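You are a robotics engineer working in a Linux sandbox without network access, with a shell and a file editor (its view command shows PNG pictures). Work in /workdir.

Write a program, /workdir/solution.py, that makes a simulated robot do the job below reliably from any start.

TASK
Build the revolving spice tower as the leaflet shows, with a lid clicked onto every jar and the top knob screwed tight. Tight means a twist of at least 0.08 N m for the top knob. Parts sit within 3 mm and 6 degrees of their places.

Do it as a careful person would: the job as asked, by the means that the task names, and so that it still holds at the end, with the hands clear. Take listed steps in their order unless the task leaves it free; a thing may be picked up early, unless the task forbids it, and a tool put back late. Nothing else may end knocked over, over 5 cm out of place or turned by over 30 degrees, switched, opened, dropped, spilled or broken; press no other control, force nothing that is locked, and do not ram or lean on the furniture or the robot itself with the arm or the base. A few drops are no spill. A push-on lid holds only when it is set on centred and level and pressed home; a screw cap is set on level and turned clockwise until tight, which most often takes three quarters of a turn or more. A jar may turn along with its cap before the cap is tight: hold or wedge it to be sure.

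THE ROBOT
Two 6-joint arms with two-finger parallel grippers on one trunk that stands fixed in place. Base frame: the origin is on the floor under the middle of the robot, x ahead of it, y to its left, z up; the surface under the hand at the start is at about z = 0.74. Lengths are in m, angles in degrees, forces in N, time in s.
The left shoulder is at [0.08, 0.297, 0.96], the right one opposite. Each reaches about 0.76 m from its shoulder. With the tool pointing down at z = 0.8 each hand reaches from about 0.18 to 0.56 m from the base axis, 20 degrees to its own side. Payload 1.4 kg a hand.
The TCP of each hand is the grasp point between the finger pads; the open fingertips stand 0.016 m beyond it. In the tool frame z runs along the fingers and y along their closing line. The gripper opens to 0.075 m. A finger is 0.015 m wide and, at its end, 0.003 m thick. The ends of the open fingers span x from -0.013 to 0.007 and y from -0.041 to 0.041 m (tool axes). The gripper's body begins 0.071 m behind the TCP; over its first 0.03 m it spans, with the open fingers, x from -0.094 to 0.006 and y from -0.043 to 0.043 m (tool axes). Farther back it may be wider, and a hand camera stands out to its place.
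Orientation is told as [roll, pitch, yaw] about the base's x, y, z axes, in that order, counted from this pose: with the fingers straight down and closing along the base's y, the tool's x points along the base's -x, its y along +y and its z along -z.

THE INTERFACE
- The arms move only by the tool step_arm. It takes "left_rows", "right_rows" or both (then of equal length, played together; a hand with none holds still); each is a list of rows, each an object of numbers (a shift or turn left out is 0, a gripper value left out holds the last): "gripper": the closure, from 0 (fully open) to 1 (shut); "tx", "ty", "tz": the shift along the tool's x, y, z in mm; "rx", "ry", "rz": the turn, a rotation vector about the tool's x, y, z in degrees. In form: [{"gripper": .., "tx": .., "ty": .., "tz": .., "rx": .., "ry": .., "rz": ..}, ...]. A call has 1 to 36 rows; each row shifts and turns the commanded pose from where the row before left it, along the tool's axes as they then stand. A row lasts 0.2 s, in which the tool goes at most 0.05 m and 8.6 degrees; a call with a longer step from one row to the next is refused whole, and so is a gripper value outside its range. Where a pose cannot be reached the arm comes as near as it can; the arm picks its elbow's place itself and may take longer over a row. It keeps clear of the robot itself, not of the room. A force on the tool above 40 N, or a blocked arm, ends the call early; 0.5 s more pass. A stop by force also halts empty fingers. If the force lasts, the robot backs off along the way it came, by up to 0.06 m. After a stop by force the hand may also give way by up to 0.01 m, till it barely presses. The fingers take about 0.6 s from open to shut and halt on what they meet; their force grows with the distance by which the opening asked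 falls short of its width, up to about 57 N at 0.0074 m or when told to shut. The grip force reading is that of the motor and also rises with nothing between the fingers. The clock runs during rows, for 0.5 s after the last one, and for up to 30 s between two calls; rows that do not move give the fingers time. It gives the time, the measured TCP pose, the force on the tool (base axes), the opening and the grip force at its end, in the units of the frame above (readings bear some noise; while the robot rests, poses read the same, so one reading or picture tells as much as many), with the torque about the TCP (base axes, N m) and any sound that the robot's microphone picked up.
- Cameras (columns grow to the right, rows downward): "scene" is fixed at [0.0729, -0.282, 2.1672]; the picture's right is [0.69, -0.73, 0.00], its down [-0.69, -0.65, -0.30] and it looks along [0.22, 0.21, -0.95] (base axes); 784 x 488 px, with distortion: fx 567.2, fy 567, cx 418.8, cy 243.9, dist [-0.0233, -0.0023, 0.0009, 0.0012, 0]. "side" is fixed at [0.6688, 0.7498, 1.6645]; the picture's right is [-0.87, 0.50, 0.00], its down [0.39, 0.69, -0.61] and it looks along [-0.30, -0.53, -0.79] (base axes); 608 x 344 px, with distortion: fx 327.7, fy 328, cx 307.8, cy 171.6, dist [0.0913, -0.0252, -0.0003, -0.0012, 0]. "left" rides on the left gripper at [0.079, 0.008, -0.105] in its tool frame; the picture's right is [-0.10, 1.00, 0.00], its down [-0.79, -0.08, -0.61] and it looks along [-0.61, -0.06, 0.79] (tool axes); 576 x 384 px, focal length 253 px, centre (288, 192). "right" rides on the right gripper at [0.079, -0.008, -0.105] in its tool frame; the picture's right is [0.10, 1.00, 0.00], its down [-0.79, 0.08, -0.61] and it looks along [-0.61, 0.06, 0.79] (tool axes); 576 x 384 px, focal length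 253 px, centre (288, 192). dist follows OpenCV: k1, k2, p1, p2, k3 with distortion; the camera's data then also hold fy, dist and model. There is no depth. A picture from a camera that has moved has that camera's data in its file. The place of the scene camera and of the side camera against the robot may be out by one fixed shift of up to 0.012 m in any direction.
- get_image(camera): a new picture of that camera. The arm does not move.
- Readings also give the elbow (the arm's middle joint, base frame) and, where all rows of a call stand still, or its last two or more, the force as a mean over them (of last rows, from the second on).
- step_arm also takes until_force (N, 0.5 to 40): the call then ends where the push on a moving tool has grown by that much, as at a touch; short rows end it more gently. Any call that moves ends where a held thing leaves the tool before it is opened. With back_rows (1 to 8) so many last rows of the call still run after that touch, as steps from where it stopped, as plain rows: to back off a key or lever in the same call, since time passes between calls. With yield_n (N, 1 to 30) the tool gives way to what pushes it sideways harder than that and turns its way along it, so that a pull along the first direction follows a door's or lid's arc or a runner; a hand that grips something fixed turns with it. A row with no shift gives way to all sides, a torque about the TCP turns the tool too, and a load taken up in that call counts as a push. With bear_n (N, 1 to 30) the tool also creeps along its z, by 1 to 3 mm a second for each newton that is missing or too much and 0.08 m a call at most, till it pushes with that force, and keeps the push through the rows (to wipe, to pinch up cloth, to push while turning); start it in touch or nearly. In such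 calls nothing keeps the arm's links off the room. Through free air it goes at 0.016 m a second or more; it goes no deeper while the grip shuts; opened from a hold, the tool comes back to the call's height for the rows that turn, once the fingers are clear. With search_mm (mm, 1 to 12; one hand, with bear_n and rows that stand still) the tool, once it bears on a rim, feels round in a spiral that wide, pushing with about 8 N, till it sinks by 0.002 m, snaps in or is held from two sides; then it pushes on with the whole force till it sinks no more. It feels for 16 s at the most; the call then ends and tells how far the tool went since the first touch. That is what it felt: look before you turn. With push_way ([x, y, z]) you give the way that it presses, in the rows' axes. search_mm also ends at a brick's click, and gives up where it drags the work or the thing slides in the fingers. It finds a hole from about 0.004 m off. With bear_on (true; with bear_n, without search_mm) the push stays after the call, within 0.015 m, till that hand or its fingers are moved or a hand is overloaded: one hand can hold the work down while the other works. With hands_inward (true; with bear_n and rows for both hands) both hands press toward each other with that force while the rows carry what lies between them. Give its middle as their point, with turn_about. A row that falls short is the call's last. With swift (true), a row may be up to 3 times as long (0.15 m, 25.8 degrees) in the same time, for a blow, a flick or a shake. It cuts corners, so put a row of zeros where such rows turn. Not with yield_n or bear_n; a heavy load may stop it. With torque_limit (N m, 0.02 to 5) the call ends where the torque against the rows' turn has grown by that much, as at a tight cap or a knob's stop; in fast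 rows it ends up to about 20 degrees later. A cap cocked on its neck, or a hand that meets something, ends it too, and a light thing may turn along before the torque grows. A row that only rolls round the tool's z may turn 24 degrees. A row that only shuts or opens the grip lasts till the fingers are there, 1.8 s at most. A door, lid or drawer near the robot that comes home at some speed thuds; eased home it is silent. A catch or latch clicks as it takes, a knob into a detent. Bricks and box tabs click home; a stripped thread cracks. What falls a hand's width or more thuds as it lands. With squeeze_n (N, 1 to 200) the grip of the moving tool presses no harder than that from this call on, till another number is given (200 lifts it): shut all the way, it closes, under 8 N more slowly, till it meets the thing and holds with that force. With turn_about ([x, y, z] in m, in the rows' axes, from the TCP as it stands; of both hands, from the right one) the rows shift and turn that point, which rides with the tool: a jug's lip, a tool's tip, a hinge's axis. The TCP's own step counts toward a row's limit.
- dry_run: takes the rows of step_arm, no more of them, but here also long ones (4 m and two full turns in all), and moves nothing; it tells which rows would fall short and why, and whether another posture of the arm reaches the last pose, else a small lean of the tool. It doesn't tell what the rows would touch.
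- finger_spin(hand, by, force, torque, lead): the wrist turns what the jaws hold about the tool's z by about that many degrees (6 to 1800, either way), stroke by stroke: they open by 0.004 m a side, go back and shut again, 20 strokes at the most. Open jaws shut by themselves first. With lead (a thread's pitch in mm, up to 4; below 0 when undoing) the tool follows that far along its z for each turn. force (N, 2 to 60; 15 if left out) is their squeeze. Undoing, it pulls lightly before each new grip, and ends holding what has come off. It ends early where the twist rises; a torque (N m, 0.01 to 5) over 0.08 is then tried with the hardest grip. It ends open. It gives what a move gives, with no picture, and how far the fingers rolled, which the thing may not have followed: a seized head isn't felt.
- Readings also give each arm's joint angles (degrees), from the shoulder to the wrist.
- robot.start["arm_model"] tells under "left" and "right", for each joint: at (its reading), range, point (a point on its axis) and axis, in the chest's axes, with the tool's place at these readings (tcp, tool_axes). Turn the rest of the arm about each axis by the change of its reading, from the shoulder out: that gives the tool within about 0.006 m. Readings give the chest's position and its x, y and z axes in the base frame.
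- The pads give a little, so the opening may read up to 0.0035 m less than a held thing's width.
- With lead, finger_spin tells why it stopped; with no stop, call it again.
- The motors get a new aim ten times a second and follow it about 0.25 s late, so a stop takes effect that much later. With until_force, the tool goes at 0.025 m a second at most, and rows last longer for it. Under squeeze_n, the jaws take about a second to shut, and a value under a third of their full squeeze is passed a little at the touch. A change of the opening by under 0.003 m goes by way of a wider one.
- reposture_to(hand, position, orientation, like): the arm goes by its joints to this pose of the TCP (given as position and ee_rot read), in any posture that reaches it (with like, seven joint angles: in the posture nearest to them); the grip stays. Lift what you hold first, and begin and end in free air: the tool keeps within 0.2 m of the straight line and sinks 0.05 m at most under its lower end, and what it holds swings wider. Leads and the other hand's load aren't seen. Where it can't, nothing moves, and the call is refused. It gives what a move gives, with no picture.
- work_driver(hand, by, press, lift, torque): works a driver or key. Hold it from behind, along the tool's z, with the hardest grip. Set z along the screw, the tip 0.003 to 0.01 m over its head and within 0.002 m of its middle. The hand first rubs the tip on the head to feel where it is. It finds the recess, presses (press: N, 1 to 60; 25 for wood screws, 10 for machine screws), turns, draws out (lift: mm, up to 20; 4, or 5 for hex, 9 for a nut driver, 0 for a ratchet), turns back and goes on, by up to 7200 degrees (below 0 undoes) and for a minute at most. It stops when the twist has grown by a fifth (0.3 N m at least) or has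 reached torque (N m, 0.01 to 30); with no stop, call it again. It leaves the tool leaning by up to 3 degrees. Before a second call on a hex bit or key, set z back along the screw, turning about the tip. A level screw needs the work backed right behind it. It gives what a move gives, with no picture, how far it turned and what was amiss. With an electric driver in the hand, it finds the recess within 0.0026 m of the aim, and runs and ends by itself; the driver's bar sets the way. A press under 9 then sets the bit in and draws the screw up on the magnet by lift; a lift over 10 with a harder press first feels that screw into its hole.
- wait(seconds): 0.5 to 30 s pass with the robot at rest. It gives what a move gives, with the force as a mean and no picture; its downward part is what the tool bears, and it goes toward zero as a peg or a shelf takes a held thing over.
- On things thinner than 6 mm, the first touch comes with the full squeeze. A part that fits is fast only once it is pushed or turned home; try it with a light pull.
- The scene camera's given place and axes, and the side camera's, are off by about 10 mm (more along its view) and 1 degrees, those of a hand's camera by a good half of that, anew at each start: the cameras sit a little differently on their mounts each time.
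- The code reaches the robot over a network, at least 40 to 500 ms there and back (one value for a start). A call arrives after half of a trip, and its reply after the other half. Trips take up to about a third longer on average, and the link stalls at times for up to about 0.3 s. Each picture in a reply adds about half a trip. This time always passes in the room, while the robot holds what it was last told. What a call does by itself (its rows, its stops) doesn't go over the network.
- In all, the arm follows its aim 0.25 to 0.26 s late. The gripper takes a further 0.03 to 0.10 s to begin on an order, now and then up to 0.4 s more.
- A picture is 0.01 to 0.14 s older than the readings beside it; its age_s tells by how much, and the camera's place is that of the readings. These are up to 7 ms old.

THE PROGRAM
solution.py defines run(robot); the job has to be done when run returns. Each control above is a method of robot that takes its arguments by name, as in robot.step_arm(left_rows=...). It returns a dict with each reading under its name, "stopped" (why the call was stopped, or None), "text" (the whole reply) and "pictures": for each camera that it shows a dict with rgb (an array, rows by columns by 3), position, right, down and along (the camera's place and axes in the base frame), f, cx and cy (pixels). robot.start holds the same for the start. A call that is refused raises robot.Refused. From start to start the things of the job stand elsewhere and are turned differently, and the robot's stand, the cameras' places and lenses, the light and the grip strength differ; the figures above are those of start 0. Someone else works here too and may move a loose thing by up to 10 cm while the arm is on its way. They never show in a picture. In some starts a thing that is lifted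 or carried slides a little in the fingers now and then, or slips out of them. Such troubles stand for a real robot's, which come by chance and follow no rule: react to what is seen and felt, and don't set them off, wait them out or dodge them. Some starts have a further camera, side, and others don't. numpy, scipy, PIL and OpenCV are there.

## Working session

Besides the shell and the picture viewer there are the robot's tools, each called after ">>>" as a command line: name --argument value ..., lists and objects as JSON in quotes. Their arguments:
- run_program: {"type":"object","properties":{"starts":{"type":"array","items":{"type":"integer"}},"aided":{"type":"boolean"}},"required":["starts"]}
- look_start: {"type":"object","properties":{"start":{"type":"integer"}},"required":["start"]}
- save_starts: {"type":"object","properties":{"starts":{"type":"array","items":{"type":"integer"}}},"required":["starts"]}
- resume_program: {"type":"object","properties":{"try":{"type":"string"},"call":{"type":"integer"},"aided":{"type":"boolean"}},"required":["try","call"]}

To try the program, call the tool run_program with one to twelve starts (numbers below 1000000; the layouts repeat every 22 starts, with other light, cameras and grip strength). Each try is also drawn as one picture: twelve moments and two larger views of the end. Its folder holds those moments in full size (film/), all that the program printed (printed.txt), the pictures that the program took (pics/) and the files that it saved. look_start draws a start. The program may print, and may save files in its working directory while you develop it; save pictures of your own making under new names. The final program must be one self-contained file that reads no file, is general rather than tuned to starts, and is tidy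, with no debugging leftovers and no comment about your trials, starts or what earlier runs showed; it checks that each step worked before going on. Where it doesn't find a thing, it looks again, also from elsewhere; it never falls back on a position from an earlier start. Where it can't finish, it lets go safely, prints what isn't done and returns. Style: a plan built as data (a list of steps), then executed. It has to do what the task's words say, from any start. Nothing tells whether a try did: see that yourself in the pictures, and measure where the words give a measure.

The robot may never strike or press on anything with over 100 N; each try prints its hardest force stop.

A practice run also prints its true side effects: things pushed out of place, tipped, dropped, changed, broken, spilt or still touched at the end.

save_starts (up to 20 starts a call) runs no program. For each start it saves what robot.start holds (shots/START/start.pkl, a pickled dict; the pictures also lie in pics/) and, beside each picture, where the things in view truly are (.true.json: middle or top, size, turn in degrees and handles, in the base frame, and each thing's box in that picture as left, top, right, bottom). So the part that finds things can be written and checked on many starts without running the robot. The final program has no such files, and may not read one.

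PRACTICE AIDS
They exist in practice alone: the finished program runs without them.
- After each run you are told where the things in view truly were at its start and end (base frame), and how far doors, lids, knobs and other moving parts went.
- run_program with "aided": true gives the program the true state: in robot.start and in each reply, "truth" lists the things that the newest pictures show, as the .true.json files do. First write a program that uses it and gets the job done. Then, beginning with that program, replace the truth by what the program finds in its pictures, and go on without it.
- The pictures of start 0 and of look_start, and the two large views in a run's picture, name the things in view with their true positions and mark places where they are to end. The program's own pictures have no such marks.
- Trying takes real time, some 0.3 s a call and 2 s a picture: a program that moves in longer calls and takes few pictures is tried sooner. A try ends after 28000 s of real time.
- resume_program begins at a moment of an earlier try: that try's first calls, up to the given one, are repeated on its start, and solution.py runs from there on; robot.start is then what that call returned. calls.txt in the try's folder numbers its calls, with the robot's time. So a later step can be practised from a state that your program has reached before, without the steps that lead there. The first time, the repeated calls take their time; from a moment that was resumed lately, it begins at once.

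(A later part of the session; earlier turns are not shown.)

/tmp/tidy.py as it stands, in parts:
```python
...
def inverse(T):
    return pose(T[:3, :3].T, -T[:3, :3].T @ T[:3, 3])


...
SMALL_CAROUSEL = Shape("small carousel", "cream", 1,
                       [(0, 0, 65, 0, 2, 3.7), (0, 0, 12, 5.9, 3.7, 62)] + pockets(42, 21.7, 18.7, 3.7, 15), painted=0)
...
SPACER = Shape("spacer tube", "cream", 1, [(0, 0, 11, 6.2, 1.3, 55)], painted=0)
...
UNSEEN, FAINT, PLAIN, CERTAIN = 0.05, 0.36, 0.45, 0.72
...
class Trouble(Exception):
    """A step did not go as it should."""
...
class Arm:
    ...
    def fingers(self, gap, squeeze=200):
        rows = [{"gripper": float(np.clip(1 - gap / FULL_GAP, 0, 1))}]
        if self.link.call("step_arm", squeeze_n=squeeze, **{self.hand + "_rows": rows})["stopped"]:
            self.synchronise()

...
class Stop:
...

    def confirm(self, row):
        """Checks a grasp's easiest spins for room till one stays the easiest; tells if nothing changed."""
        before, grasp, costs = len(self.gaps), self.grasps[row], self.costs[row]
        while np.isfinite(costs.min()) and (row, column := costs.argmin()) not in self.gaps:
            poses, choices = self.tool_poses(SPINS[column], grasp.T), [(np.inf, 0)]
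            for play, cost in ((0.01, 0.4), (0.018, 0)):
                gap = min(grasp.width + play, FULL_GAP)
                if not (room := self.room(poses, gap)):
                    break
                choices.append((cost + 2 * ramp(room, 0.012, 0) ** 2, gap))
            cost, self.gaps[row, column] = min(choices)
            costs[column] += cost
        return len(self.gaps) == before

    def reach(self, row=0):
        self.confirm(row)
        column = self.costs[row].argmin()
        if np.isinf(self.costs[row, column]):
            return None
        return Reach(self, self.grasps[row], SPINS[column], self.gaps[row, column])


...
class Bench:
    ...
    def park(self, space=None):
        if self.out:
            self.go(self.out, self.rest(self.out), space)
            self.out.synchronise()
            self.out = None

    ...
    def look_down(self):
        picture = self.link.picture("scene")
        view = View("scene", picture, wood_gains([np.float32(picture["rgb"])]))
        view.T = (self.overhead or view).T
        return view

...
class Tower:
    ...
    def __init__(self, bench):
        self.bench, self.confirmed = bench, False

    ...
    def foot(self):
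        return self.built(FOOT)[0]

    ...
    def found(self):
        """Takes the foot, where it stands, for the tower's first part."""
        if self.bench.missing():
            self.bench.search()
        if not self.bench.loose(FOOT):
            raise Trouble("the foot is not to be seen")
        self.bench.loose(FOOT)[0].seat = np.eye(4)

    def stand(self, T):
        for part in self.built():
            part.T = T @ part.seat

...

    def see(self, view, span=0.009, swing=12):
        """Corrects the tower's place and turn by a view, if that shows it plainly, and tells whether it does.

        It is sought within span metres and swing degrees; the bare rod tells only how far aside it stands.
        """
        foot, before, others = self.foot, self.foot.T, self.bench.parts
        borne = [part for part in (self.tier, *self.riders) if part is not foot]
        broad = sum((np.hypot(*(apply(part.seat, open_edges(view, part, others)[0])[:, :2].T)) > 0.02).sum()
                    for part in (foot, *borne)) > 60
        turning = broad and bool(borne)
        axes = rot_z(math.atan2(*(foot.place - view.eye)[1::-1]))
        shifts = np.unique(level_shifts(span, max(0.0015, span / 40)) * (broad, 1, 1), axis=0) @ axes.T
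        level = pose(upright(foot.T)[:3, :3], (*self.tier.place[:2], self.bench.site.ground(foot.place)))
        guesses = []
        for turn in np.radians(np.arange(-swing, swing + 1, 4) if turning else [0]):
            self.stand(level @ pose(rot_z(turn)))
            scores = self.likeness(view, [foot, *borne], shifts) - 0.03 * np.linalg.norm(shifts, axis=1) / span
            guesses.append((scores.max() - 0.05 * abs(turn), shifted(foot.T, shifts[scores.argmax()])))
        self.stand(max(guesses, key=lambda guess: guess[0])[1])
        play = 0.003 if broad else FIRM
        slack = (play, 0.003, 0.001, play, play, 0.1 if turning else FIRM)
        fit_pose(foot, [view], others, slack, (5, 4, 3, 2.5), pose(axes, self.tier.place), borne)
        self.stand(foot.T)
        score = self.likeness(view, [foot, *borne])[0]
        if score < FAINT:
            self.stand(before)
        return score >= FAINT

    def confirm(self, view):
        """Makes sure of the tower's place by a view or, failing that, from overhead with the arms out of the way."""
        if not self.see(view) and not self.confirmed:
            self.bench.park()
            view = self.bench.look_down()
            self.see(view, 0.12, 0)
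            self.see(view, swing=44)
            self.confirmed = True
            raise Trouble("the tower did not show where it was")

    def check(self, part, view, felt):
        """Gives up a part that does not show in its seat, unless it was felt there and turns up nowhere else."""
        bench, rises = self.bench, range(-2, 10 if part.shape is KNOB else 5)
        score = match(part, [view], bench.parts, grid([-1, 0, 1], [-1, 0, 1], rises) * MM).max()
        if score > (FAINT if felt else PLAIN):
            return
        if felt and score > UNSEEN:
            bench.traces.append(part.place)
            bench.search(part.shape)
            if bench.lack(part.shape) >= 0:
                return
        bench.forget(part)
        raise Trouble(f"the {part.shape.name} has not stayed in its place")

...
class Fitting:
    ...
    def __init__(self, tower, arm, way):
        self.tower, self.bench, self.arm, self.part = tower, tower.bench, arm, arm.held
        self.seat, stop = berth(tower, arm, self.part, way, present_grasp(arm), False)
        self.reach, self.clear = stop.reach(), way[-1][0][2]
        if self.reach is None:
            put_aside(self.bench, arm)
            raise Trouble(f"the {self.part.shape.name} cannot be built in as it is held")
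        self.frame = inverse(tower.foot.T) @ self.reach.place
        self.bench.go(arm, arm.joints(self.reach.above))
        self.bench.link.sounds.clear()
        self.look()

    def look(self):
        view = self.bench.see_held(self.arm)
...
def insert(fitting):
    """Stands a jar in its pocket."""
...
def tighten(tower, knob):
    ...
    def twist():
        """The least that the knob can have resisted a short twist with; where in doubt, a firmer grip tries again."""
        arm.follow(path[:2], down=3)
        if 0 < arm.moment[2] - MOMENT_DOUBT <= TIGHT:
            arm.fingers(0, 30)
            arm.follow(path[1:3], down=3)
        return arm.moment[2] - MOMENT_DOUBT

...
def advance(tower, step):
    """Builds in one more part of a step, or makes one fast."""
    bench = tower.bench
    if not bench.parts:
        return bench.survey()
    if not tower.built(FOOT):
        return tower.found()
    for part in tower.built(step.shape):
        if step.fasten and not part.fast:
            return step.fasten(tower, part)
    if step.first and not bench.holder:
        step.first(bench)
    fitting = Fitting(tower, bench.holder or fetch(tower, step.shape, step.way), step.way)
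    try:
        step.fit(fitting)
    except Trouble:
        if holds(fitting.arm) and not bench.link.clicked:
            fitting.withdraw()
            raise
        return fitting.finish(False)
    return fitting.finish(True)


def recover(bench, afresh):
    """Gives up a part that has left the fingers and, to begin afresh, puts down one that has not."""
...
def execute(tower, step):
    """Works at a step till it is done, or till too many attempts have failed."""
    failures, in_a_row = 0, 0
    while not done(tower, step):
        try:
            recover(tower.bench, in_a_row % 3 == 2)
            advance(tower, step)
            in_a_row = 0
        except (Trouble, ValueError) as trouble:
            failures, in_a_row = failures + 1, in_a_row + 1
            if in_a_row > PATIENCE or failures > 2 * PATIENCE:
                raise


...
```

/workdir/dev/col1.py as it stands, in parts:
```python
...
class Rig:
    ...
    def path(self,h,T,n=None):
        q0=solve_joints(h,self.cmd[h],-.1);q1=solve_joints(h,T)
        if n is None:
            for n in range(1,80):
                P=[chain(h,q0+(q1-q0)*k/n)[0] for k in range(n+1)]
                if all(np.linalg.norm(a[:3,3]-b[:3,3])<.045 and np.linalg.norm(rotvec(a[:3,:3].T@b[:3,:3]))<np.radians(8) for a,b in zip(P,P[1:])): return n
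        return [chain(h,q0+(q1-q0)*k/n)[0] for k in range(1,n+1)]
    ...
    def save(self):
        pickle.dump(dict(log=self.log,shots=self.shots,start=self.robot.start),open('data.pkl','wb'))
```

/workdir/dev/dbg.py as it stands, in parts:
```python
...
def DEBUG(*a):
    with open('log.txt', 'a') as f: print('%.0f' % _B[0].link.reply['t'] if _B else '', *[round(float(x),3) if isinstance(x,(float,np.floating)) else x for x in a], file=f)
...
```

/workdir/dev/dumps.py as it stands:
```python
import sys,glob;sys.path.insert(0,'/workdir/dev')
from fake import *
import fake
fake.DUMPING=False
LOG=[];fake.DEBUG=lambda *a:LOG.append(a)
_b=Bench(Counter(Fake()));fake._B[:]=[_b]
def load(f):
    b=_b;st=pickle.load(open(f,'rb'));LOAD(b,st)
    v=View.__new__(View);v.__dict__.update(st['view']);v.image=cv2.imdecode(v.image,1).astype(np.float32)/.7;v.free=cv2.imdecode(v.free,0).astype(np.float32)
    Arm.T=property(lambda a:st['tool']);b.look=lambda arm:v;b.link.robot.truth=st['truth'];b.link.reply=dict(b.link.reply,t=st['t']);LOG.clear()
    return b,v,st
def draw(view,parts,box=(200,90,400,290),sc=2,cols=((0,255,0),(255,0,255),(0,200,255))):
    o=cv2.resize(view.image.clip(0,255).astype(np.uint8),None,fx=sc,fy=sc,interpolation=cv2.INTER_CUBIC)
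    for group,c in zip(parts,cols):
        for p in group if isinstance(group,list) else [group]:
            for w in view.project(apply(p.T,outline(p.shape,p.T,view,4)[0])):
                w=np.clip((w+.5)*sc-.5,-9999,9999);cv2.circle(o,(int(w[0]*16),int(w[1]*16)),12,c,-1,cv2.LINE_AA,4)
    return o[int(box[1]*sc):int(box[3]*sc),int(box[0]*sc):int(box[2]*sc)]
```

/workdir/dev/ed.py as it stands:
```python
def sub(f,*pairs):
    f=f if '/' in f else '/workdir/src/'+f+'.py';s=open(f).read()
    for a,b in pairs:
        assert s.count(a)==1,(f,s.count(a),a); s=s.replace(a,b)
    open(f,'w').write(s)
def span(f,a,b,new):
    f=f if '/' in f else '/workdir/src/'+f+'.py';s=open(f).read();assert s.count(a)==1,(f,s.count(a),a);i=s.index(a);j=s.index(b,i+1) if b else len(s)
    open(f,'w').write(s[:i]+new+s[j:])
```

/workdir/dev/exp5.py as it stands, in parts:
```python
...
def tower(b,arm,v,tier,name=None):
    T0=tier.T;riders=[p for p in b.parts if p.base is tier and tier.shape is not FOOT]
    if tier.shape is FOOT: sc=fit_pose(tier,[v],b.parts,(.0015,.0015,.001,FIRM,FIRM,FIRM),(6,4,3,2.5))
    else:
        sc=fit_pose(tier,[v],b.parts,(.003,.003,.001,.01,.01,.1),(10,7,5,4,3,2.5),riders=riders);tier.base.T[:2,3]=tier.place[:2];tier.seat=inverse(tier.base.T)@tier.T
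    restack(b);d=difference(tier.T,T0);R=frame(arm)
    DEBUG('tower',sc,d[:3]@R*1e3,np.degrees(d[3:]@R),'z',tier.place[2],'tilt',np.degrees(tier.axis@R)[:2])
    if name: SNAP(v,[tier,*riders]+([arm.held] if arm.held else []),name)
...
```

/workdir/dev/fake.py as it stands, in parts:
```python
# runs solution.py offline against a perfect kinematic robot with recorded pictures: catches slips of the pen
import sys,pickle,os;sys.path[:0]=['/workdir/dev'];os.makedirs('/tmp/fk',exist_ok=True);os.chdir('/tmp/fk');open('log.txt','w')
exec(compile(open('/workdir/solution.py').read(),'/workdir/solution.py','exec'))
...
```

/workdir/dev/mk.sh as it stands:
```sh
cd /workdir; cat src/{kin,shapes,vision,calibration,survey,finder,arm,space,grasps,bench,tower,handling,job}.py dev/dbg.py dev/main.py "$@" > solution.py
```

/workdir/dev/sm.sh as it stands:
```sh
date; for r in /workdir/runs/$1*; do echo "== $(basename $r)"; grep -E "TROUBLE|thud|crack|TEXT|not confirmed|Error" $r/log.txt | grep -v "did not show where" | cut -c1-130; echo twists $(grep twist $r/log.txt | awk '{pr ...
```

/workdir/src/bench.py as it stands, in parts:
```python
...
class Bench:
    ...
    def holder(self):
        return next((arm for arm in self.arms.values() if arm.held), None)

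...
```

```bash
cd /workdir; awk '$1>=630 && $1<=735' runs/030_start185/log.txt | cut -c1-130; echo; awk '$1>=575 && $1<=700' runs/030_start187/log.txt | cut -c1-130; echo;  awk '$1>=965 && $1<=1080' runs/030_start191/log.txt | cut -c1-130
```

```text
634 held 0.759 [-0.9  0.3  0. ] 
634 rod 0.231 [-0.1 -1.3 -0.9 -0. ]
644 tower 0.712 [ 0.2  0.5 -1.1  0.6]
644 tower 0.714 [ 0. -0. -0.  0.]
644 TROUBLE the tower did not show where it was ['__init__', 'look', 'confirm']
644 === saved p10_ call 321
655 held 0.675 [ 5.2 -2.6 -0. ] 
655 rod 0.201 [-0.1  0.   0.2 -0. ]
658 descend [[-0.3, -1.2, -1.2]]
673 stud [-2.4 -0.8  1.4] [-1.   0.6 -3.3] [-0.5 -0.2 -3.6] [-1.9  0.6 -4.3] [-1.3 -0.2 -4.2]
677 held 0.652 [ 0.6 -0.1 -0. ] 
679 TROUBLE the spacer tube has slid in the fingers ['thread', 'attempts', 'look']
683 held 0.715 [ 0.5 -0.2 -0. ] 
686 descend [[-0.5, -0.3, -0.4]]
691 hover spacer tube 0.835 [ 0.8 -1.9  0.2]
691 === saved p10_ call 343
691 plan spacer tube [0.46 0.2  0.75] [0. 0. 1.] 3.614 [('right', 56, 56, 56)]
697 hover spacer tube 0.851 [0.7 2.1 0.2]
700 descend [[-1.1, 0.1, -0.4]]
701 grip 19.6 22.0
704 held 0.75 [-1.5  0.9  0. ] 
708 held 0.632 [-0.2  0.   0. ] 
708 rod 0.336 [-0.1  0.   0.2 -0. ]
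711 descend [[-0.6, 0.7, -1.2]]
723 stud [-3.2 -0.1 -0.5] [-0.7  0.4 -4.4] [-0.1 -0.6 -4.6] [ -1.3  -0.4 -15.3]
732 slid 2 [-0.9  1.   0.9]

577 held 0.843 [1.2 0.8 0. ] 
577 rod 0.274 [-0.1 -0.   0.2 -0. ]
586 tower 0.779 [ 0.4  0.1 -0.2 -0.1]
586 tower 0.779 [ 0. -0. -0. -0.]
586 TROUBLE the tower did not show where it was ['__init__', 'look', 'confirm']
586 === saved p10_ call 293
592 held 0.649 [-0.5  1.   0. ] 
595 descend [[-0.0, 1.8, -1.0]]
601 hover spacer tube 0.752 [-1.2  1.6 -0.1]
601 TROUBLE the spacer tube cannot be built in as it is held ['__init__']
601 === saved p10_ call 301
601 plan spacer tube [0.4  0.28 0.76] [ 0.86 -0.51  0.  ] 5.397 [('left', 80, -10, 80)]
604 hover spacer tube 0.774 [ 0.5 -0.3  0. ]
607 descend [[-0.7, 0.4, 0.2]]
608 grip 19.5 22.0
611 held 0.599 [-0.1  0.5 -0. ] 
616 held 0.799 [ 0.7  0.2 -0. ] 
616 rod 0.116 [ 0.   0.1  0.4 -0. ]
629 descend [[-1.1, -4.0, -0.9], [0.1, -3.9, -1.2], [0.9, -3.1, -2.0], [-1.1, -3.5, -3.1]]
641 stud [-1.7 -2.   0.5] [-0.3 -1.3 -4.2] [ 0.3 -1.  -4.3] [ -1.   -0.1 -11.5]
654 slid 4 [ 5.5  0.2 10.8]
661 tower 0.646 [-1.1  1.3  0.9 -0.8]
661 placed spacer tube 0.731 True
661 === saved p11 call 332
661 plan small carousel [ 0.58 -0.14  0.75] [-0. -0.  1.] 2.865 [('right', 52, 52, 52)]
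677 hover small carousel 0.732 [ 0.6 -0.1  0. ]
680 descend [[-1.7, -1.2, -0.8]]
681 grip 22.2 24.0
683 held 0.644 [-0.9  0.4  0.2] 
688 held 0.684 [ 0.1  0.5 -0.1] 
688 rod 0.338 [-0.1 -1.3 -0.5 -0. ]
699 tower 0.803 [ 0.5  1.4 -0.7  0.2]
699 tower 0.804 [ 0.1  0.  -0.   0.1]
699 TROUBLE the tower did not show where it was ['__init__', 'look', 'confirm']
699 === saved p11_ call 347

969 tower 0.684 [-0.8 -0.4 -0.2 -0.6]
969 placed spacer tube 0.748 True
969 === saved p11 call 429
969 plan small carousel [ 0.63 -0.29  0.75] [-0. -0.  1.] 2.826 [('right', 48, 48, 48)]
975 hover small carousel 0.746 [ 0.2 -1.  -0. ]
978 descend [[0.6, 1.4, -0.1]]
980 grip 23.0 24.0
983 held 0.754 [ 0.1 -0.8  0.1] 
988 held 0.609 [  0.9 -11.9   0.2] 
988 TROUBLE the small carousel has slid in the fingers ['__init__', 'look']
988 === saved p11_ call 438
990 held 0.598 [-0.5 -1.2  0. ] 
990 rod 0.0 [ 0.1 -0.   0.6 -0. ]
1001 tower 0.738 [1.1 1.5 0.9 0.7]
1001 tower 0.738 [ 0.1 -0.  -0.1  0.1]
1001 TROUBLE the tower did not show where it was ['__init__', 'look', 'confirm']
1009 held 0.62 [-0.3  0.3  0.1] 
1013 descend [[-0.2, -1.0, 0.6]]
1020 hover small carousel 0.765 [-0.6 -0.5 -0.2]
1020 === saved p11_ call 451
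1020 plan small carousel [ 0.61 -0.29  0.75] [-0. -0.  1.] 2.825 [('right', 48, 48, 48)]
1023 hover small carousel 0.801 [0.1 0.8 0. ]
1027 descend [[-0.9, 0.2, -1.2]]
1029 grip 23.0 24.0
1032 held 0.71 [ 0.4 -0.4 -0. ] 
1037 held 0.692 [ 0.3 -0.2  0.1] 
1037 rod 0.0 [-0.  -0.  -0.2 -0. ]
1040 descend [[-1.0, -1.5, -1.4]]
1050 stud [-1.7 -1.4  2.8] [ 0.8  0.2 -3.7] [  0.3  -1.2 -13. ]
1057 slid 1 [ 1.1 -0.8 -0.3]
1064 tower 0.566 [ 1.  -1.4 -1.  -0. ]
1064 placed small carousel 0.712 True
1064 === saved p12 call 472
1064 plan small jar [ 0.47 -0.47  0.75] [-0. -0.  1.] 3.208 [('right', 28, 28, 28)]
1070 hover small jar 0.756 [ 0.1 -0.6  0. ]
1074 descend [[-1.0, 0.7, -1.1]]
1076 grip 34.0 36.0
1078 held 0.736 [ 0.7 -0.4 -0. ] 
```

```bash
cd /workdir; cp -r src old/src030; cat > /tmp/e.py <<'EOF'
import sys;sys.path.insert(0,'/workdir/dev')
from ed import *
span('tower','    def confirm(self','    def check(','''    def confirm(self, view):
        """Takes the tower for lost unless this view shows it, or it has lately been seen from overhead."""
        self.lost = not self.see(view) and not self.confirmed
        if self.lost:
            raise Trouble("the tower did not show where it was")

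    def locate(self):
        """Finds the tower again from overhead, with the arms out of the way."""
        self.bench.park()
        view = self.bench.look_down()
        self.see(view, 0.12, 0)
        self.see(view, swing=44)
        self.lost, self.confirmed = False, True

''')
sub('tower',('self.bench, self.confirmed = bench, False','self.bench, self.lost, self.confirmed = bench, False, False'),
 ('def see(self, view, span=0.009, swing=12):','def see(self, view, span=0.009, swing=12, enough=FAINT):'),
 ('''        if score < FAINT:
            self.stand(before)
        return score >= FAINT''','''        if score < enough:
            self.stand(before)
        return score >= enough'''),
 ('if that shows it plainly, and tells','if that shows it well enough, and tells'))
sub('job',('''        self.frame = inverse(tower.foot.T) @ self.reach.place
''','''        self.frame = inverse(tower.foot.T) @ self.reach.place
        if self.part.shape in (SPACER, SMALL_CAROUSEL) and not tower.confirmed:
            # Above the rod, the hand's camera will show little of the tower.
            DEBUG("overhead")
            tower.confirmed = tower.see(self.bench.look_down(), enough=0.55)
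'''),
 ('''        return tower.found()
''','''        return tower.found()
    if tower.lost:
        return tower.locate()
'''),
 ('recover(tower.bench, in_a_row % 3 == 2)','recover(tower.bench, tower.lost or in_a_row % 3 == 2)'),
 ('arm.fingers(0, 30)','arm.fingers(0, 27)'))
EOF
python3 /tmp/e.py; bash dev/mk.sh; python3 dev/fake.py 025_start149 p01 | tail -3; python3 dev/tidy.py /tmp/tidy.py; grep -h -B4 "did not show where" runs/02[4-9]*/log.txt runs/030*/log.txt | grep -E " (rod|tower) 0.[0-3]| (rod|tower) -" | awk '{print $2}' | sort | uniq -c
```

```text
1507 twist 0.4
1522 END
 real 17.18717885017395
unused in in_sight view
long lines []
2603 lines
     37 rod
```

>>> run_program --starts '[192,193,173,174,175,209]'

```text
start 192: the program ran to its end; ended at 1600 s after 761 calls; force stops 0; side effects: none; picture: runs/031_start192/film.png
truly, at the start (base frame, m): spice tower foot middle [0.54, 0.09, 0.838], turned -90.0 degrees; large carousel middle [0.563, 0.306, 0.764], turned -2.0 degrees; large spice jar middle [0.34, 0.171, 0.772], turned 150.0 degrees; large spice jar middle [0.325, 0.366, 0.767], turned 97.0 degrees; large spice jar middle [0.407, 0.279, 0.776], turned 83.0 degrees; large spice jar middle [0.403, 0.391, 0.776], turned 23.0 degrees; small carousel middle [0.589, -0.136, 0.78], turned 104.0 degrees; small spice jar middle [0.466, -0.031, 0.772], turned 157.0 degrees; small spice jar middle [0.335, 0.051, 0.763], turned 88.0 degrees; small spice jar middle [0.331, -0.204, 0.763], turned -82.0 degrees; small spice jar middle [0.31, -0.015, 0.763], turned -79.0 degrees; spacer tube middle [0.406, -0.173, 0.776], turned -71.0 degrees; large spice jar lid middle [0.494, 0.541, 0.746], turned -120.0 degrees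; large spice jar lid middle [0.675, 0.437, 0.752], turned 152.0 degrees; large spice jar lid middle [0.409, 0.555, 0.746], turned -124.0 degrees; large spice jar lid middle [0.624, 0.534, 0.746], turned -119.0 degrees
truly, at the end (base frame, m): spice tower foot middle [0.54, 0.091, 0.838], turned -91.0 degrees; large carousel middle [0.54, 0.09, 0.782], turned -149.0 degrees; large spice jar middle [0.584, 0.079, 0.798], turned -87.0 degrees; large spice jar middle [0.528, 0.046, 0.798], turned 118.0 degrees; large spice jar middle [0.494, 0.101, 0.798], turned 67.0 degrees; large spice jar middle [0.551, 0.135, 0.798], turned -96.0 degrees; small carousel middle [0.54, 0.091, 0.883], turned -167.0 degrees; small spice jar middle [0.562, 0.126, 0.879], turned 73.0 degrees; small spice jar middle [0.505, 0.113, 0.879], turned 106.0 degrees; small spice jar middle [0.576, 0.068, 0.879], turned 131.0 degrees; small spice jar middle [0.517, 0.055, 0.879], turned 29.0 degrees; spacer tube middle [0.54, 0.091, 0.824], turned -76.0 degrees; large spice jar lid middle [0.528, 0.046, 0.825], turned -67.0 degrees; large spice jar lid middle [0.494, 0.101, 0.825], turned 130.0 degrees; large spice jar lid middle [0.584, 0.079, 0.825], turned 8.0 degrees; large spice jar lid middle [0.551, 0.135, 0.825], turned 115.0 degrees
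The spice tower is built.

start 193: the program ran to its end; ended at 1633 s after 818 calls; force stops 0; side effects: none; picture: runs/031_start193/film.png
truly, at the start (base frame, m): spice tower foot middle [0.563, -0.069, 0.838], turned -93.0 degrees; large carousel middle [0.578, 0.125, 0.764], turned -90.0 degrees; large spice jar middle [0.379, 0.065, 0.776], turned -124.0 degrees; large spice jar middle [0.339, -0.096, 0.772], turned -78.0 degrees; large spice jar middle [0.331, 0.261, 0.767], turned 54.0 degrees; large spice jar middle [0.43, 0.401, 0.767], turned 172.0 degrees; small carousel middle [0.578, -0.245, 0.78], turned -90.0 degrees; small spice jar middle [0.445, 0.098, 0.772], turned 176.0 degrees; small spice jar middle [0.405, -0.439, 0.772], turned -26.0 degrees; small spice jar middle [0.369, -0.353, 0.772], turned -124.0 degrees; small spice jar middle [0.406, -0.51, 0.763], turned 101.0 degrees; spacer tube middle [0.319, 0.202, 0.767], turned -69.0 degrees; large spice jar lid middle [0.365, 0.382, 0.746], turned 174.0 degrees; large spice jar lid middle [0.61, 0.246, 0.755], turned -3.0 degrees; large spice jar lid middle [0.746, 0.299, 0.746], turned -83.0 degrees; large spice jar lid middle [0.628, 0.322, 0.755], turned 116.0 degrees
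truly, at the end (base frame, m): spice tower foot middle [0.561, -0.068, 0.838], turned -93.0 degrees; large carousel middle [0.561, -0.068, 0.782], turned 173.0 degrees; large spice jar middle [0.533, -0.032, 0.798], turned 140.0 degrees; large spice jar middle [0.59, -0.103, 0.798], turned 14.0 degrees; large spice jar middle [0.526, -0.096, 0.798], turned 19.0 degrees; large spice jar middle [0.597, -0.039, 0.798], turned 12.0 degrees; small carousel middle [0.561, -0.068, 0.883], turned -29.0 degrees; small spice jar middle [0.52, -0.079, 0.879], turned -143.0 degrees; small spice jar middle [0.573, -0.108, 0.879], turned 93.0 degrees; small spice jar middle [0.549, -0.027, 0.879], turned 169.0 degrees; small spice jar middle [0.601, -0.056, 0.879], turned -36.0 degrees; spacer tube middle [0.562, -0.068, 0.824], turned -105.0 degrees; large spice jar lid middle [0.59, -0.103, 0.825], turned -76.0 degrees; large spice jar lid middle [0.597, -0.039, 0.825], turned -138.0 degrees; large spice jar lid middle [0.526, -0.096, 0.825], turned -68.0 degrees; large spice jar lid middle [0.533, -0.032, 0.825], turned 3.0 degrees
The spice tower is built.

start 173: the program ran to its end; ended at 1604 s after 726 calls; force stops 0; side effects: none; picture: runs/031_start173/film.png
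truly, at the start (base frame, m): spice tower foot middle [0.54, -0.06, 0.838], turned -90.0 degrees; large carousel middle [0.578, 0.125, 0.764], turned -90.0 degrees; large spice jar middle [0.429, 0.07, 0.776], turned 171.0 degrees; large spice jar middle [0.423, 0.154, 0.776], turned 121.0 degrees; large spice jar middle [0.41, -0.018, 0.776], turned 73.0 degrees; large spice jar middle [0.327, 0.109, 0.767], turned -162.0 degrees; small carousel middle [0.546, -0.267, 0.78], turned 78.0 degrees; small spice jar middle [0.369, -0.402, 0.772], turned -162.0 degrees; small spice jar middle [0.551, -0.475, 0.763], turned 140.0 degrees; small spice jar middle [0.437, -0.486, 0.763], turned 56.0 degrees; small spice jar middle [0.31, -0.184, 0.758], turned -94.0 degrees; spacer tube middle [0.343, 0.039, 0.767], turned -8.0 degrees; large spice jar lid middle [0.639, 0.388, 0.746], turned -4.0 degrees; large spice jar lid middle [0.431, 0.288, 0.755], turned -104.0 degrees; large spice jar lid middle [0.757, 0.193, 0.746], turned -140.0 degrees; large spice jar lid middle [0.381, 0.366, 0.746], turned 50.0 degrees
truly, at the end (base frame, m): spice tower foot middle [0.537, -0.06, 0.838], turned -91.0 degrees; large carousel middle [0.537, -0.06, 0.782], turned -158.0 degrees; large spice jar middle [0.495, -0.042, 0.798], turned 100.0 degrees; large spice jar middle [0.555, -0.018, 0.798], turned 27.0 degrees; large spice jar middle [0.519, -0.102, 0.798], turned 90.0 degrees; large spice jar middle [0.579, -0.078, 0.798], turned -75.0 degrees; small carousel middle [0.537, -0.06, 0.883], turned 62.0 degrees; small spice jar middle [0.578, -0.048, 0.879], turned 53.0 degrees; small spice jar middle [0.525, -0.02, 0.879], turned 92.0 degrees; small spice jar middle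 [0.497, -0.072, 0.879], turned 93.0 degrees; small spice jar middle [0.549, -0.101, 0.879], turned -86.0 degrees; spacer tube middle [0.537, -0.06, 0.824], turned -43.0 degrees; large spice jar lid middle [0.519, -0.102, 0.825], turned 53.0 degrees; large spice jar lid middle [0.579, -0.078, 0.825], turned 54.0 degrees; large spice jar lid middle [0.495, -0.042, 0.825], turned -155.0 degrees; large spice jar lid middle [0.555, -0.018, 0.825], turned -79.0 degrees
The spice tower is built.

start 174: the program ran to its end; ended at 1496 s after 759 calls; force stops 0; side effects: none; picture: runs/031_start174/film.png
truly, at the start (base frame, m): spice tower foot middle [0.507, -0.032, 0.838], turned 179.0 degrees; large carousel middle [0.579, 0.146, 0.764], turned -10.0 degrees; large spice jar middle [0.339, 0.032, 0.772], turned -129.0 degrees; large spice jar middle [0.419, 0.195, 0.776], turned 128.0 degrees; large spice jar middle [0.469, 0.416, 0.767], turned 89.0 degrees; large spice jar middle [0.373, 0.305, 0.776], turned 167.0 degrees; small carousel middle [0.578, -0.245, 0.78], turned -90.0 degrees; small spice jar middle [0.378, -0.174, 0.772], turned -60.0 degrees; small spice jar middle [0.527, -0.488, 0.763], turned -51.0 degrees; small spice jar middle [0.503, -0.37, 0.772], turned -7.0 degrees; small spice jar middle [0.325, -0.248, 0.763], turned 27.0 degrees; spacer tube middle [0.325, 0.273, 0.75], turned -90.0 degrees; large spice jar lid middle [0.602, 0.393, 0.746], turned -152.0 degrees; large spice jar lid middle [0.344, 0.129, 0.752], turned 89.0 degrees; large spice jar lid middle [0.756, 0.331, 0.746], turned 78.0 degrees; large spice jar lid middle [0.544, 0.288, 0.755], turned 156.0 degrees
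truly, at the end (base frame, m): spice tower foot middle [0.505, -0.035, 0.838], turned 180.0 degrees; large carousel middle [0.505, -0.035, 0.782], turned -70.0 degrees; large spice jar middle [0.486, -0.076, 0.798], turned -32.0 degrees; large spice jar middle [0.463, -0.015, 0.798], turned 51.0 degrees; large spice jar middle [0.525, 0.007, 0.798], turned -42.0 degrees; large spice jar middle [0.546, -0.054, 0.798], turned -40.0 degrees; small carousel middle [0.505, -0.035, 0.883], turned -24.0 degrees; small spice jar middle [0.519, -0.074, 0.879], turned 28.0 degrees; small spice jar middle [0.544, -0.02, 0.879], turned 171.0 degrees; small spice jar middle [0.49, 0.005, 0.879], turned -74.0 degrees; small spice jar middle [0.465, -0.049, 0.879], turned 109.0 degrees; spacer tube middle [0.506, -0.035, 0.824], turned -132.0 degrees; large spice jar lid middle [0.486, -0.076, 0.825], turned -99.0 degrees; large spice jar lid middle [0.525, 0.007, 0.825], turned 3.0 degrees; large spice jar lid middle [0.463, -0.015, 0.825], turned 53.0 degrees; large spice jar lid middle [0.546, -0.054, 0.825], turned -51.0 degrees
The spice tower is built.

start 175: the program ran to its end; ended at 1687 s after 779 calls; force stops 0; side effects: none; picture: runs/031_start175/film.png
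truly, at the start (base frame, m): spice tower foot middle [0.54, -0.06, 0.838], turned -90.0 degrees; large carousel middle [0.578, 0.125, 0.764], turned -90.0 degrees; large spice jar middle [0.335, 0.157, 0.771], turned -149.0 degrees; large spice jar middle [0.337, 0.031, 0.767], turned -117.0 degrees; large spice jar middle [0.434, 0.115, 0.776], turned 66.0 degrees; large spice jar middle [0.488, 0.249, 0.776], turned 2.0 degrees; small carousel middle [0.578, -0.245, 0.78], turned -90.0 degrees; small spice jar middle [0.319, -0.16, 0.763], turned -99.0 degrees; small spice jar middle [0.409, -0.501, 0.763], turned -91.0 degrees; small spice jar middle [0.655, -0.512, 0.763], turned 156.0 degrees; small spice jar middle [0.438, -0.315, 0.772], turned -40.0 degrees; spacer tube middle [0.37, -0.173, 0.776], turned 106.0 degrees; large spice jar lid middle [0.72, 0.197, 0.746], turned 159.0 degrees; large spice jar lid middle [0.471, 0.327, 0.754], turned -150.0 degrees; large spice jar lid middle [0.45, 0.428, 0.746], turned 71.0 degrees; large spice jar lid middle [0.595, 0.27, 0.755], turned 129.0 degrees
truly, at the end (base frame, m): spice tower foot middle [0.539, -0.062, 0.838], turned -92.0 degrees; large carousel middle [0.539, -0.062, 0.782], turned -162.0 degrees; large spice jar middle [0.517, -0.103, 0.798], turned -49.0 degrees; large spice jar middle [0.498, -0.041, 0.798], turned 161.0 degrees; large spice jar middle [0.579, -0.083, 0.798], turned -118.0 degrees; large spice jar middle [0.559, -0.021, 0.798], turned -100.0 degrees; small carousel middle [0.538, -0.062, 0.883], turned -104.0 degrees; small spice jar middle [0.574, -0.04, 0.879], turned 73.0 degrees; small spice jar middle [0.502, -0.084, 0.879], turned -39.0 degrees; small spice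 jar middle [0.56, -0.098, 0.879], turned -55.0 degrees; small spice jar middle [0.516, -0.026, 0.879], turned -101.0 degrees; spacer tube middle [0.538, -0.062, 0.824], turned 95.0 degrees; large spice jar lid middle [0.559, -0.021, 0.825], turned 50.0 degrees; large spice jar lid middle [0.498, -0.041, 0.825], turned 123.0 degrees; large spice jar lid middle [0.517, -0.103, 0.825], turned 117.0 degrees; large spice jar lid middle [0.579, -0.083, 0.825], turned -79.0 degrees
The spice tower is built.

start 209: the program ran to its end; ended at 1747 s after 749 calls; force stops 0; side effects: none; picture: runs/031_start209/film.png
truly, at the start (base frame, m): spice tower foot middle [0.54, 0.04, 0.838], turned -90.0 degrees; large carousel middle [0.578, 0.225, 0.764], turned -90.0 degrees; large spice jar middle [0.422, 0.295, 0.776], turned -172.0 degrees; large spice jar middle [0.364, 0.493, 0.767], turned -143.0 degrees; large spice jar middle [0.337, 0.397, 0.771], turned -109.0 degrees; large spice jar middle [0.443, 0.393, 0.776], turned -90.0 degrees; small carousel middle [0.578, -0.145, 0.78], turned -90.0 degrees; small spice jar middle [0.335, 0.15, 0.763], turned -65.0 degrees; small spice jar middle [0.681, -0.408, 0.763], turned 55.0 degrees; small spice jar middle [0.445, -0.408, 0.763], turned -100.0 degrees; small spice jar middle [0.721, -0.246, 0.763], turned 36.0 degrees; spacer tube middle [0.324, 0.004, 0.75], turned -95.0 degrees; large spice jar lid middle [0.551, 0.516, 0.746], turned 6.0 degrees; large spice jar lid middle [0.334, 0.272, 0.746], turned 14.0 degrees; large spice jar lid middle [0.676, 0.351, 0.752], turned 142.0 degrees; large spice jar lid middle [0.457, 0.226, 0.755], turned -89.0 degrees
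truly, at the end (base frame, m): spice tower foot middle [0.538, 0.04, 0.838], turned -90.0 degrees; large carousel middle [0.538, 0.04, 0.782], turned -82.0 degrees; large spice jar middle [0.501, 0.068, 0.798], turned 158.0 degrees; large spice jar middle [0.511, 0.003, 0.798], turned -118.0 degrees; large spice jar middle [0.565, 0.077, 0.798], turned 156.0 degrees; large spice jar middle [0.575, 0.013, 0.798], turned 38.0 degrees; small carousel middle [0.538, 0.04, 0.883], turned -92.0 degrees; small spice jar middle [0.509, 0.071, 0.879], turned -82.0 degrees; small spice jar middle [0.566, 0.009, 0.879], turned -167.0 degrees; small spice jar middle [0.507, 0.011, 0.879], turned -52.0 degrees; small spice jar middle [0.568, 0.069, 0.879], turned -110.0 degrees; spacer tube middle [0.538, 0.04, 0.824], turned 142.0 degrees; large spice jar lid middle [0.565, 0.077, 0.825], turned -141.0 degrees; large spice jar lid middle [0.501, 0.068, 0.825], turned 7.0 degrees; large spice jar lid middle [0.511, 0.003, 0.825], turned -166.0 degrees; large spice jar lid middle [0.575, 0.013, 0.825], turned 63.0 degrees
The spice tower is built.
```

```bash
cd /workdir; bash dev/sm.sh 031; grep -B1 " shown " runs/031*/log.txt | cut -c1-140; grep -h -A1 " overhead" runs/031*/log.txt | grep -v "overhead\|--"; grep -c "did not show" runs/031*/log.txt; grep -h " stud \| knob " runs/031*/log.txt | grep -v "top knob"
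```

```text
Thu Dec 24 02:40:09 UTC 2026
== 031_start173
twists 0.08 0.05 0.07 0.07 0.06 0.04 0.06 0.04 0.03 0.05 0.03 0.05 0.07 0.06 0.04 0.06 0.09 0.06 0.12 0.17 0.38
== 031_start174
twists 0.05 0.08 0.07 0.06 0.06 0.05 0.01 0.05 0.04 0.06 0.03 0.07 0.07 0.01 0.03 0.04 0.05 0.02 0.26 0.3
== 031_start175
109 TEXT [] [37.58 55.59 67.71  8.81 82.21 -6.3 ]
110 TROUBLE the right arm was stopped: stopped in row 1 (right hand): the held thing left the tool; the commanded pose is now the 
162 TEXT [] [38.04 55.01 69.61  7.8  83.29 -5.  ]
162 TROUBLE the right arm was stopped: stopped in row 7 (right hand): the held thing left the tool; the commanded pose is now the 
twists 0.05 0.05 0.03 0.06 0.04 0.03 0.06 0.05 0.04 0.06 0.02 0.05 0.01 0.08 0.05 0.08 0.02 0.01 0.18 0.39
== 031_start192
twists 0.09 0.01 0.06 0.05 0.07 0.07 0.05 0.08 0.05 0.03 0.04 0.06 0.08 0.06 0.04 0.03 0.06 0.03 0.21 0.38
== 031_start193
twists 0.09 0.04 0.08 0.08 0.06 0.05 0.04 0.07 0.04 0.03 0.08 0.08 0.06 0.09 0.07 0.03 0.04 0.09 0.07 0.04 0.05 0.06 0.04 0.08 0.33
== 031_start209
1261 TROUBLE the top knob is no longer where it was ['fetch', 'pick', 'see_loose']
twists 0.1 0.03 0.05 0.04 0.01 0.01 0.06 0.06 0.03 0.01 0.06 0.06 0.04 0.04 0.05 0.08 0.0 0.05 0.23 0.44
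runs/031_start175/log.txt-1051 search 4 [] []
runs/031_start175/log.txt:1051 shown True
621 tower 0.824 [ 2.  -0.2 -0.2 -0.7]
671 tower 0.786 [ 0.9  1.2 -0.8 -0.2]
605 tower 0.702 [-0.7 -0.  -0.4 -0.3]
671 tower 0.698 [-0.7 -0.3  0.1  0.2]
705 tower 0.841 [ 0.9  0.7  0.4 -0.3]
781 tower 0.798 [ 0.1 -0.8 -0.3  0. ]
598 tower 0.854 [ 0.3  0.8  0.7 -0.4]
651 tower 0.823 [-0.7 -0.3  1.4 -0. ]
644 tower 0.731 [ 0.9 -0.1 -0.3  0.3]
698 tower 0.735 [0.4 1.2 0.1 0.2]
650 tower 0.676 [ 1.2  0.4 -0.7  0.4]
725 tower 0.791 [ 1.4 -1.1 -0.8  0.2]
runs/031_start173/log.txt:0
runs/031_start174/log.txt:0
runs/031_start175/log.txt:0
runs/031_start192/log.txt:0
runs/031_start193/log.txt:0
runs/031_start209/log.txt:0
129 stud [-1.5  0.1  0.5] [-0.1 -1.1 -5.8] [  0.7  -2.  -11.1]
642 stud [-1.  -1.5  2.2] [-0.2  2.3 -4.5] [ -0.7   0.3 -12.4]
690 stud [-2.   0.1  2.1] [-0.3 -0.3 -7.1] [ -0.4  -0.2 -16.4]
1192 knob 2.0 5.1 [1.2 0.8 5. ]
129 stud [-1.7  0.9  3. ] [-1.4 -0.1 -3.8] [ -0.6  -0.5 -10.6]
626 stud [-1.7 -1.   2. ] [-0.1 -0.7 -3.8] [ 1.2 -0.1 -6. ] [  0.4   1.  -10. ]
691 stud [-0.1 -0.6  3.5] [ 0.8 -0.8 -3.6] [  2.2   0.2 -13. ]
1155 knob 2.0 4.3 [ 0.8 -0.2  4.4]
230 stud [-2.3 -0.1  2.1] [-0.  -1.2 -4.3] [ -0.2   0.2 -10.8]
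729 stud [-2.1  0.4  1.2] [-1.2  0.5 -3.2] [-1.6  1.1 -4. ] [-2.3  0.8 -4.8] [-1.7  1.  -4.2]
752 stud [-1.9  1.6  2.2] [-0.9  1.  -3.4] [-1.1  0.2 -4. ] [-1.9  0.5 -5. ] [ -2.    0.  -15.2]
809 stud [-2.  -0.6  1.7] [ 0.2 -1.4 -3.1] [-0.1 -0.2 -4.1] [ 0.2  0.7 -4.3] [ -0.3   0.8 -13. ]
1300 knob 2.0 7.8 [ 0.8 -0.1  4.6]
116 stud [-2.4  0.2  2.2] [ 0.2 -0.5 -5. ] [ -0.   -0.1 -13.3]
623 stud [-2.4  0.6  0.1] [ 0.5 -0.7 -4.5] [-0.9  0.8 -6.3] [ -2.2   0.1 -16.8]
669 stud [-1.5  1.   2.5] [ 0.3 -0.4 -5. ] [  0.8  -0.6 -12.9]
1222 knob 2.0 3.7 [ 1.6 -2.3  3.8]
132 stud [-0.9 -0.3  4.4] [-0.1  1.6 -2.8] [ 1.6 -1.8 -4.3] [ 1.2 -0.8 -5.2] [  0.5  -2.1 -12.5]
667 stud [-2.3  1.5  2.9] [-0.1  1.1 -3.6] [ -1.5   0.  -12.3]
718 stud [-0.9 -1.1  2.7] [ 0.2 -1.5 -3.5] [ 0.1  0.1 -3.6] [ -0.3   0.9 -12.5]
1232 knob 2.0 5.9 [ 2.4 -0.1  5.2]
146 stud [-1.9  0.6  2. ] [ 0.6  0.8 -4.4] [  0.6   0.2 -12.2]
674 stud [-1.4 -1.4  3. ] [ 0.4 -0.6 -3.3] [ 1.  -1.3 -8.5] [  0.4   0.  -13. ]
751 stud [-2.2 -0.3  1.2] [ 0.6 -1.  -5.5] [  0.8  -0.8 -13.3]
1331 knob 2.0 5.0 [ 1.6 -1.7  4.6]
```

```bash
cd /workdir; awk '$1<=245' runs/031_start175/log.txt | cut -c1-150; ls runs/031_start175/film; grep -E "twist|descend|touch" runs/031_start193/log.txt | tail -27 | head -5
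```

```text
78 survey 17 21
78 === saved p01 call 41
78 plan large carousel [0.58 0.12 0.75] [-0. -0.  1.] 2.853 [('right', 44, 44, 44)]
101 hover large carousel 0.817 [-0.4  0.1 -0.3]
104 descend [[-0.9, -1.1, -0.1]]
105 grip 49.0 51.4
107 held 0.329 [-0.4 -2.9  0. ] 
107 EXTRA {'stopped in row 1 (right hand)': 'the held thing left the tool; the commanded pose is now the measured one'}
109 TEXT [] [37.58 55.59 67.71  8.81 82.21 -6.3 ]
110 TROUBLE the right arm was stopped: stopped in row 1 (right hand): the held thing left the tool; the commanded pose is now the measured one ['__ini
110 FORGET large carousel [0.58 0.13 0.8 ]
110 === saved p01_ call 51
141 === saved search0141 call 64
141 search 4 [('large carousel', [0.576, 0.122, 0.749], [-0.0, 0.0, 1.0])] []
141 plan large carousel [0.58 0.12 0.75] [-0.  0.  1.] 2.919 [('right', 44, 44, 44)]
155 hover large carousel 0.822 [-0.8 -0.1 -0.3]
158 descend [[-1.7, -0.4, -0.2]]
159 grip 49.0 51.4
159 EXTRA {'stopped in row 7 (right hand)': 'the held thing left the tool; the commanded pose is now the measured one'}
162 TEXT [] [38.04 55.01 69.61  7.8  83.29 -5.  ]
162 TROUBLE the right arm was stopped: stopped in row 7 (right hand): the held thing left the tool; the commanded pose is now the measured one ['fetch
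162 FORGET large carousel [0.58 0.13 0.8 ]
162 === saved p01_ call 72
193 === saved search0193 call 85
193 search 4 [('large carousel', [0.574, 0.12, 0.749], [-0.0, -0.0, 1.0])] []
193 plan large carousel [0.57 0.12 0.75] [-0. -0.  1.] 3.803 [('right', 36, 36, 36)]
207 hover large carousel 0.89 [-0.4  0.8 -0. ]
210 descend [[-0.8, -0.8, -0.4]]
212 grip 49.0 51.4
214 held 0.698 [-0.1 -0.4 -0.1] 
218 held 0.668 [-0.   0.1 -0. ] 
218 rod 0.833 [-0.   0.1 -0.2 -0. ]
221 descend [[-1.1, 0.9, -0.5]]
230 stud [-2.3 -0.1  2.1] [-0.  -1.2 -4.3] [ -0.2   0.2 -10.8]
243 slid 3 [ 0.1  0.1 -0.1]
00_0s.png
01_45s.png
02_109s.png
03_182s.png
04_272s.png
05_446s.png
06_621s.png
07_782s.png
08_969s.png
09_1172s.png
10_1447s.png
11_1687s.png
1199 descend [[-1.0, 3.6, -0.5], [0.5, 1.4, 1.5]]
1216 descend [[-1.5, -3.0, -0.5], [-0.6, -2.0, 0.5], [-0.8, -1.2, -0.5]]
1251 twist 0.09
1266 twist 0.04
1281 twist 0.08
```

```bash
cd /workdir; for f in runs/02[2-9]*/log.txt runs/03*/log.txt; do tr -d '[]' < $f | awk -v f=$(basename $(dirname $f)) '$2=="plan"{p=$3" "$4} $2=="grip"{g=$1} $2=="held" && ($4^2+$5^2>20 || $6^2>25){print f,p,"t-grip",$1-g,$3,$4,$5,$6} /left the tool/ && /EXTRA/{print f,p,"t-grip",$1-g,"LEFT"}'; done | grep -v "^026\|^023"
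```

```text
022_start101 small jar t-grip 11 0.669 9.4 1.5 0.1
022_start101 yellow lid t-grip 2 0.701 1.6 -3.2 -14.3
022_start93 small jar t-grip 2 0.615 4. -2.4 0.
024_start141 spacer tube t-grip 3 0.742 0.6 -8.9 0.
024_start148 red lid t-grip 1 0.492 1.6 4.5 0.
025_start146 small jar t-grip 3 0.432 -5.5 2.8 -0.
027_start172 large carousel t-grip 0 LEFT
027_start182 large jar t-grip 2 0.614 -4.9 2. -0.
027_start190 small jar t-grip 6 0.562 -0.2 -5.3 0.
029_start178 small carousel t-grip 7 0.544 -3.3 -12.8 0.1
029_start181 small jar t-grip 2 0.546 1.9 -4.1 -0.
030_start185 spacer tube t-grip 28 0.675 5.2 -2.6 -0.
030_start191 small carousel t-grip 8 0.609 0.9 -11.9 0.2
031_start175 large carousel t-grip 2 LEFT
031_start175 large carousel t-grip 0 LEFT
031_start209 red lid t-grip 2 0.475 1.7 5.2 -0.
```

```bash
cd /workdir/dev; cat > j14.py <<'EOF'
from dumps import *
ims=[]
for f in ['031_start175/d0107_held','031_start175/d0214_held']:
    b,v,st=load('/workdir/runs/'+f+'.pkl'); ims.append(draw(v,[[b.holder.held]],(130,30,450,330),2.2))
Image.fromarray(np.hstack(ims)).save('/workdir/dev/v.png')
EOF
python3 j14.py; cd ..; for f in runs/02[2-9]*/log.txt runs/03*/log.txt; do tr -d "[](),'" < $f | awk -v f=$(basename $(dirname $f)) '$2=="plan"{p=$3" "$4; a=$(NF-3)" "$(NF-2)} p=="large carousel" && $2=="descend" && !d{d=$(NF-2)" "$(NF-1)" "$NF} p=="large carousel" && $2=="held" && n<2{h=h" | "$4" "$5; n++} END{print f,a,d,h}'; done | grep -v "^026\|^023\|^028"
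```

```text
022_start101 left 16 -2.1 -0.5 -0.2  | -0.1 0.1 | -0.1 0.
022_start102 right 40 -1.2 0.3 -1.0  | -0. -0.8 | 0.1 0.2
022_start90 left 40 -1.9 -0.5 0.6  | 0.2 1.2 | -0.2 -0.5
022_start93 right 40 -2.2 -1.4 -1.0  | -0. -0.4 | -0.1 0.1
022_start94 right 36 -0.9 -0.8 0.0  | -0.1 0.2 | -0.1 0.1
022_start95 left 40 -1.4 -1.6 -0.5  | -0.2 -0.3 | -0.1 0.2
024_start140 right 40 -1.0 -1.0 -0.1  | 0.2 0.6 | 0. -0.
024_start141 left 40 -0.1 -0.5 0.8  | 0.2 0.9 | -0.1 0.
024_start143 left 44 -0.9 1.4 0.6  | -0.1 -1.3 | -0.1 0.5
024_start144 right 32 -1.0 -0.7 -0.1  | 0.2 0.3 | 0.1 0.8
024_start147 right 44 -1.2 -1.5 1.2  | 0.2 1.6 | 0.1 0.3
024_start148 left 36 -0.2 1.5 0.6  | 0.1 0.6 | -0.1 -0.
025_start146 right 40 -1.9 -0.4 -1.4  | 0. -1.2 | 0.1 0.3
025_start149 left 52 -2.0 -1.2 0.4  | 0.1 0.8 | 0.1 0.8
025_start150 left 40 0.2 -0.6 0.5  | -0. 0. | 0.1 0.5
025_start151 right 36 -0.8 1.6 0.4  | 0.1 0.6 | -0.1 -0.6
025_start152 right 28 -1.4 -0.7 -1.0  | -0. -0.8 | 0.1 0.1
025_start153 right 32 -1.7 -1.2 -1.3  | -0.1 -0.7 | 0.1 0.7
027_start172 right 28 -0.7 0.7 0.6  | 0.1 1. | -0.2 0.
027_start176 left 24 -0.4 -1.0 1.1  | -0.1 0.7 | -0. -0.
027_start180 right 44 0.3 -1.4 0.7  | -0.1 -0.8 | 0. 0.1
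027_start182 right 40 -0.9 -1.5 -0.0  | -0.1 0.1 | -0. 0.5
027_start189 left 16 -1.3 -0.6 0.5  | 0.2 0.9 | 0.1 0.4
027_start190 right 40 -2.0 -1.3 -0.9  | -0.2 -0.7 | -0.1 -0.6
029_start177 right 48 -0.5 -0.2 0.1  | 0. 0.5 | -0.2 -0.
029_start178 left 40 -2.2 1.7 0.1  | 0.1 0.7 | -0.1 -0.
029_start179 right 32 -0.5 -0.0 1.6  | 0.2 0.8 | -0. 0.1
029_start181 right 40 -1.6 -1.0 -0.7  | 0.1 -0.4 | -0.1 -1.4
029_start183 left 56 -1.2 0.5 1.2  | 0.3 1.6 | -0. 0.
029_start184 right 36 -1.6 -0.7 -0.6  | -0. 0.4 | -0.1 -0.1
030_start185 left 40 -1.4 -0.3 0.5  | 0.1 0.9 | -0.1 0.1
030_start186 left 16 0.3 0.1 1.2  | 0.4 1.4 | 0.1 0.
030_start187 left 40 -2.2 -0.7 -0.3  | -0.1 0.8 | -0.1 0.
030_start188 right 32 -0.5 -1.8 -0.2  | 0.1 0.7 | -0. 0.
030_start191 right 44 0.1 -1.7 0.4  | 0. 0. | 0.1 0.5
030_start205 left 40 -1.2 1.0 0.7  | 0. 0.8 | -0.1 0.1
031_start173 right 36 -1.3 0.1 1.2  | 0.1 0.2 | 0. 0.6
031_start174 right 32 -1.2 0.5 0.2  | 0.1 -0.1 | 0. -0.9
031_start175 right 32 -0.9 -1.1 -0.1  | -0.4 -2.9 | -0.1 -0.4
031_start192 left 32 -0.2 0.1 0.1  | 0.1 0.7 | -0.1 0.
031_start193 left 52 -2.4 -0.6 -0.0  | 0. -0. | 0. 0.6
031_start209 left 44 -0.6 1.3 0.5  | -0. 0.2 | -0. 0.1
```

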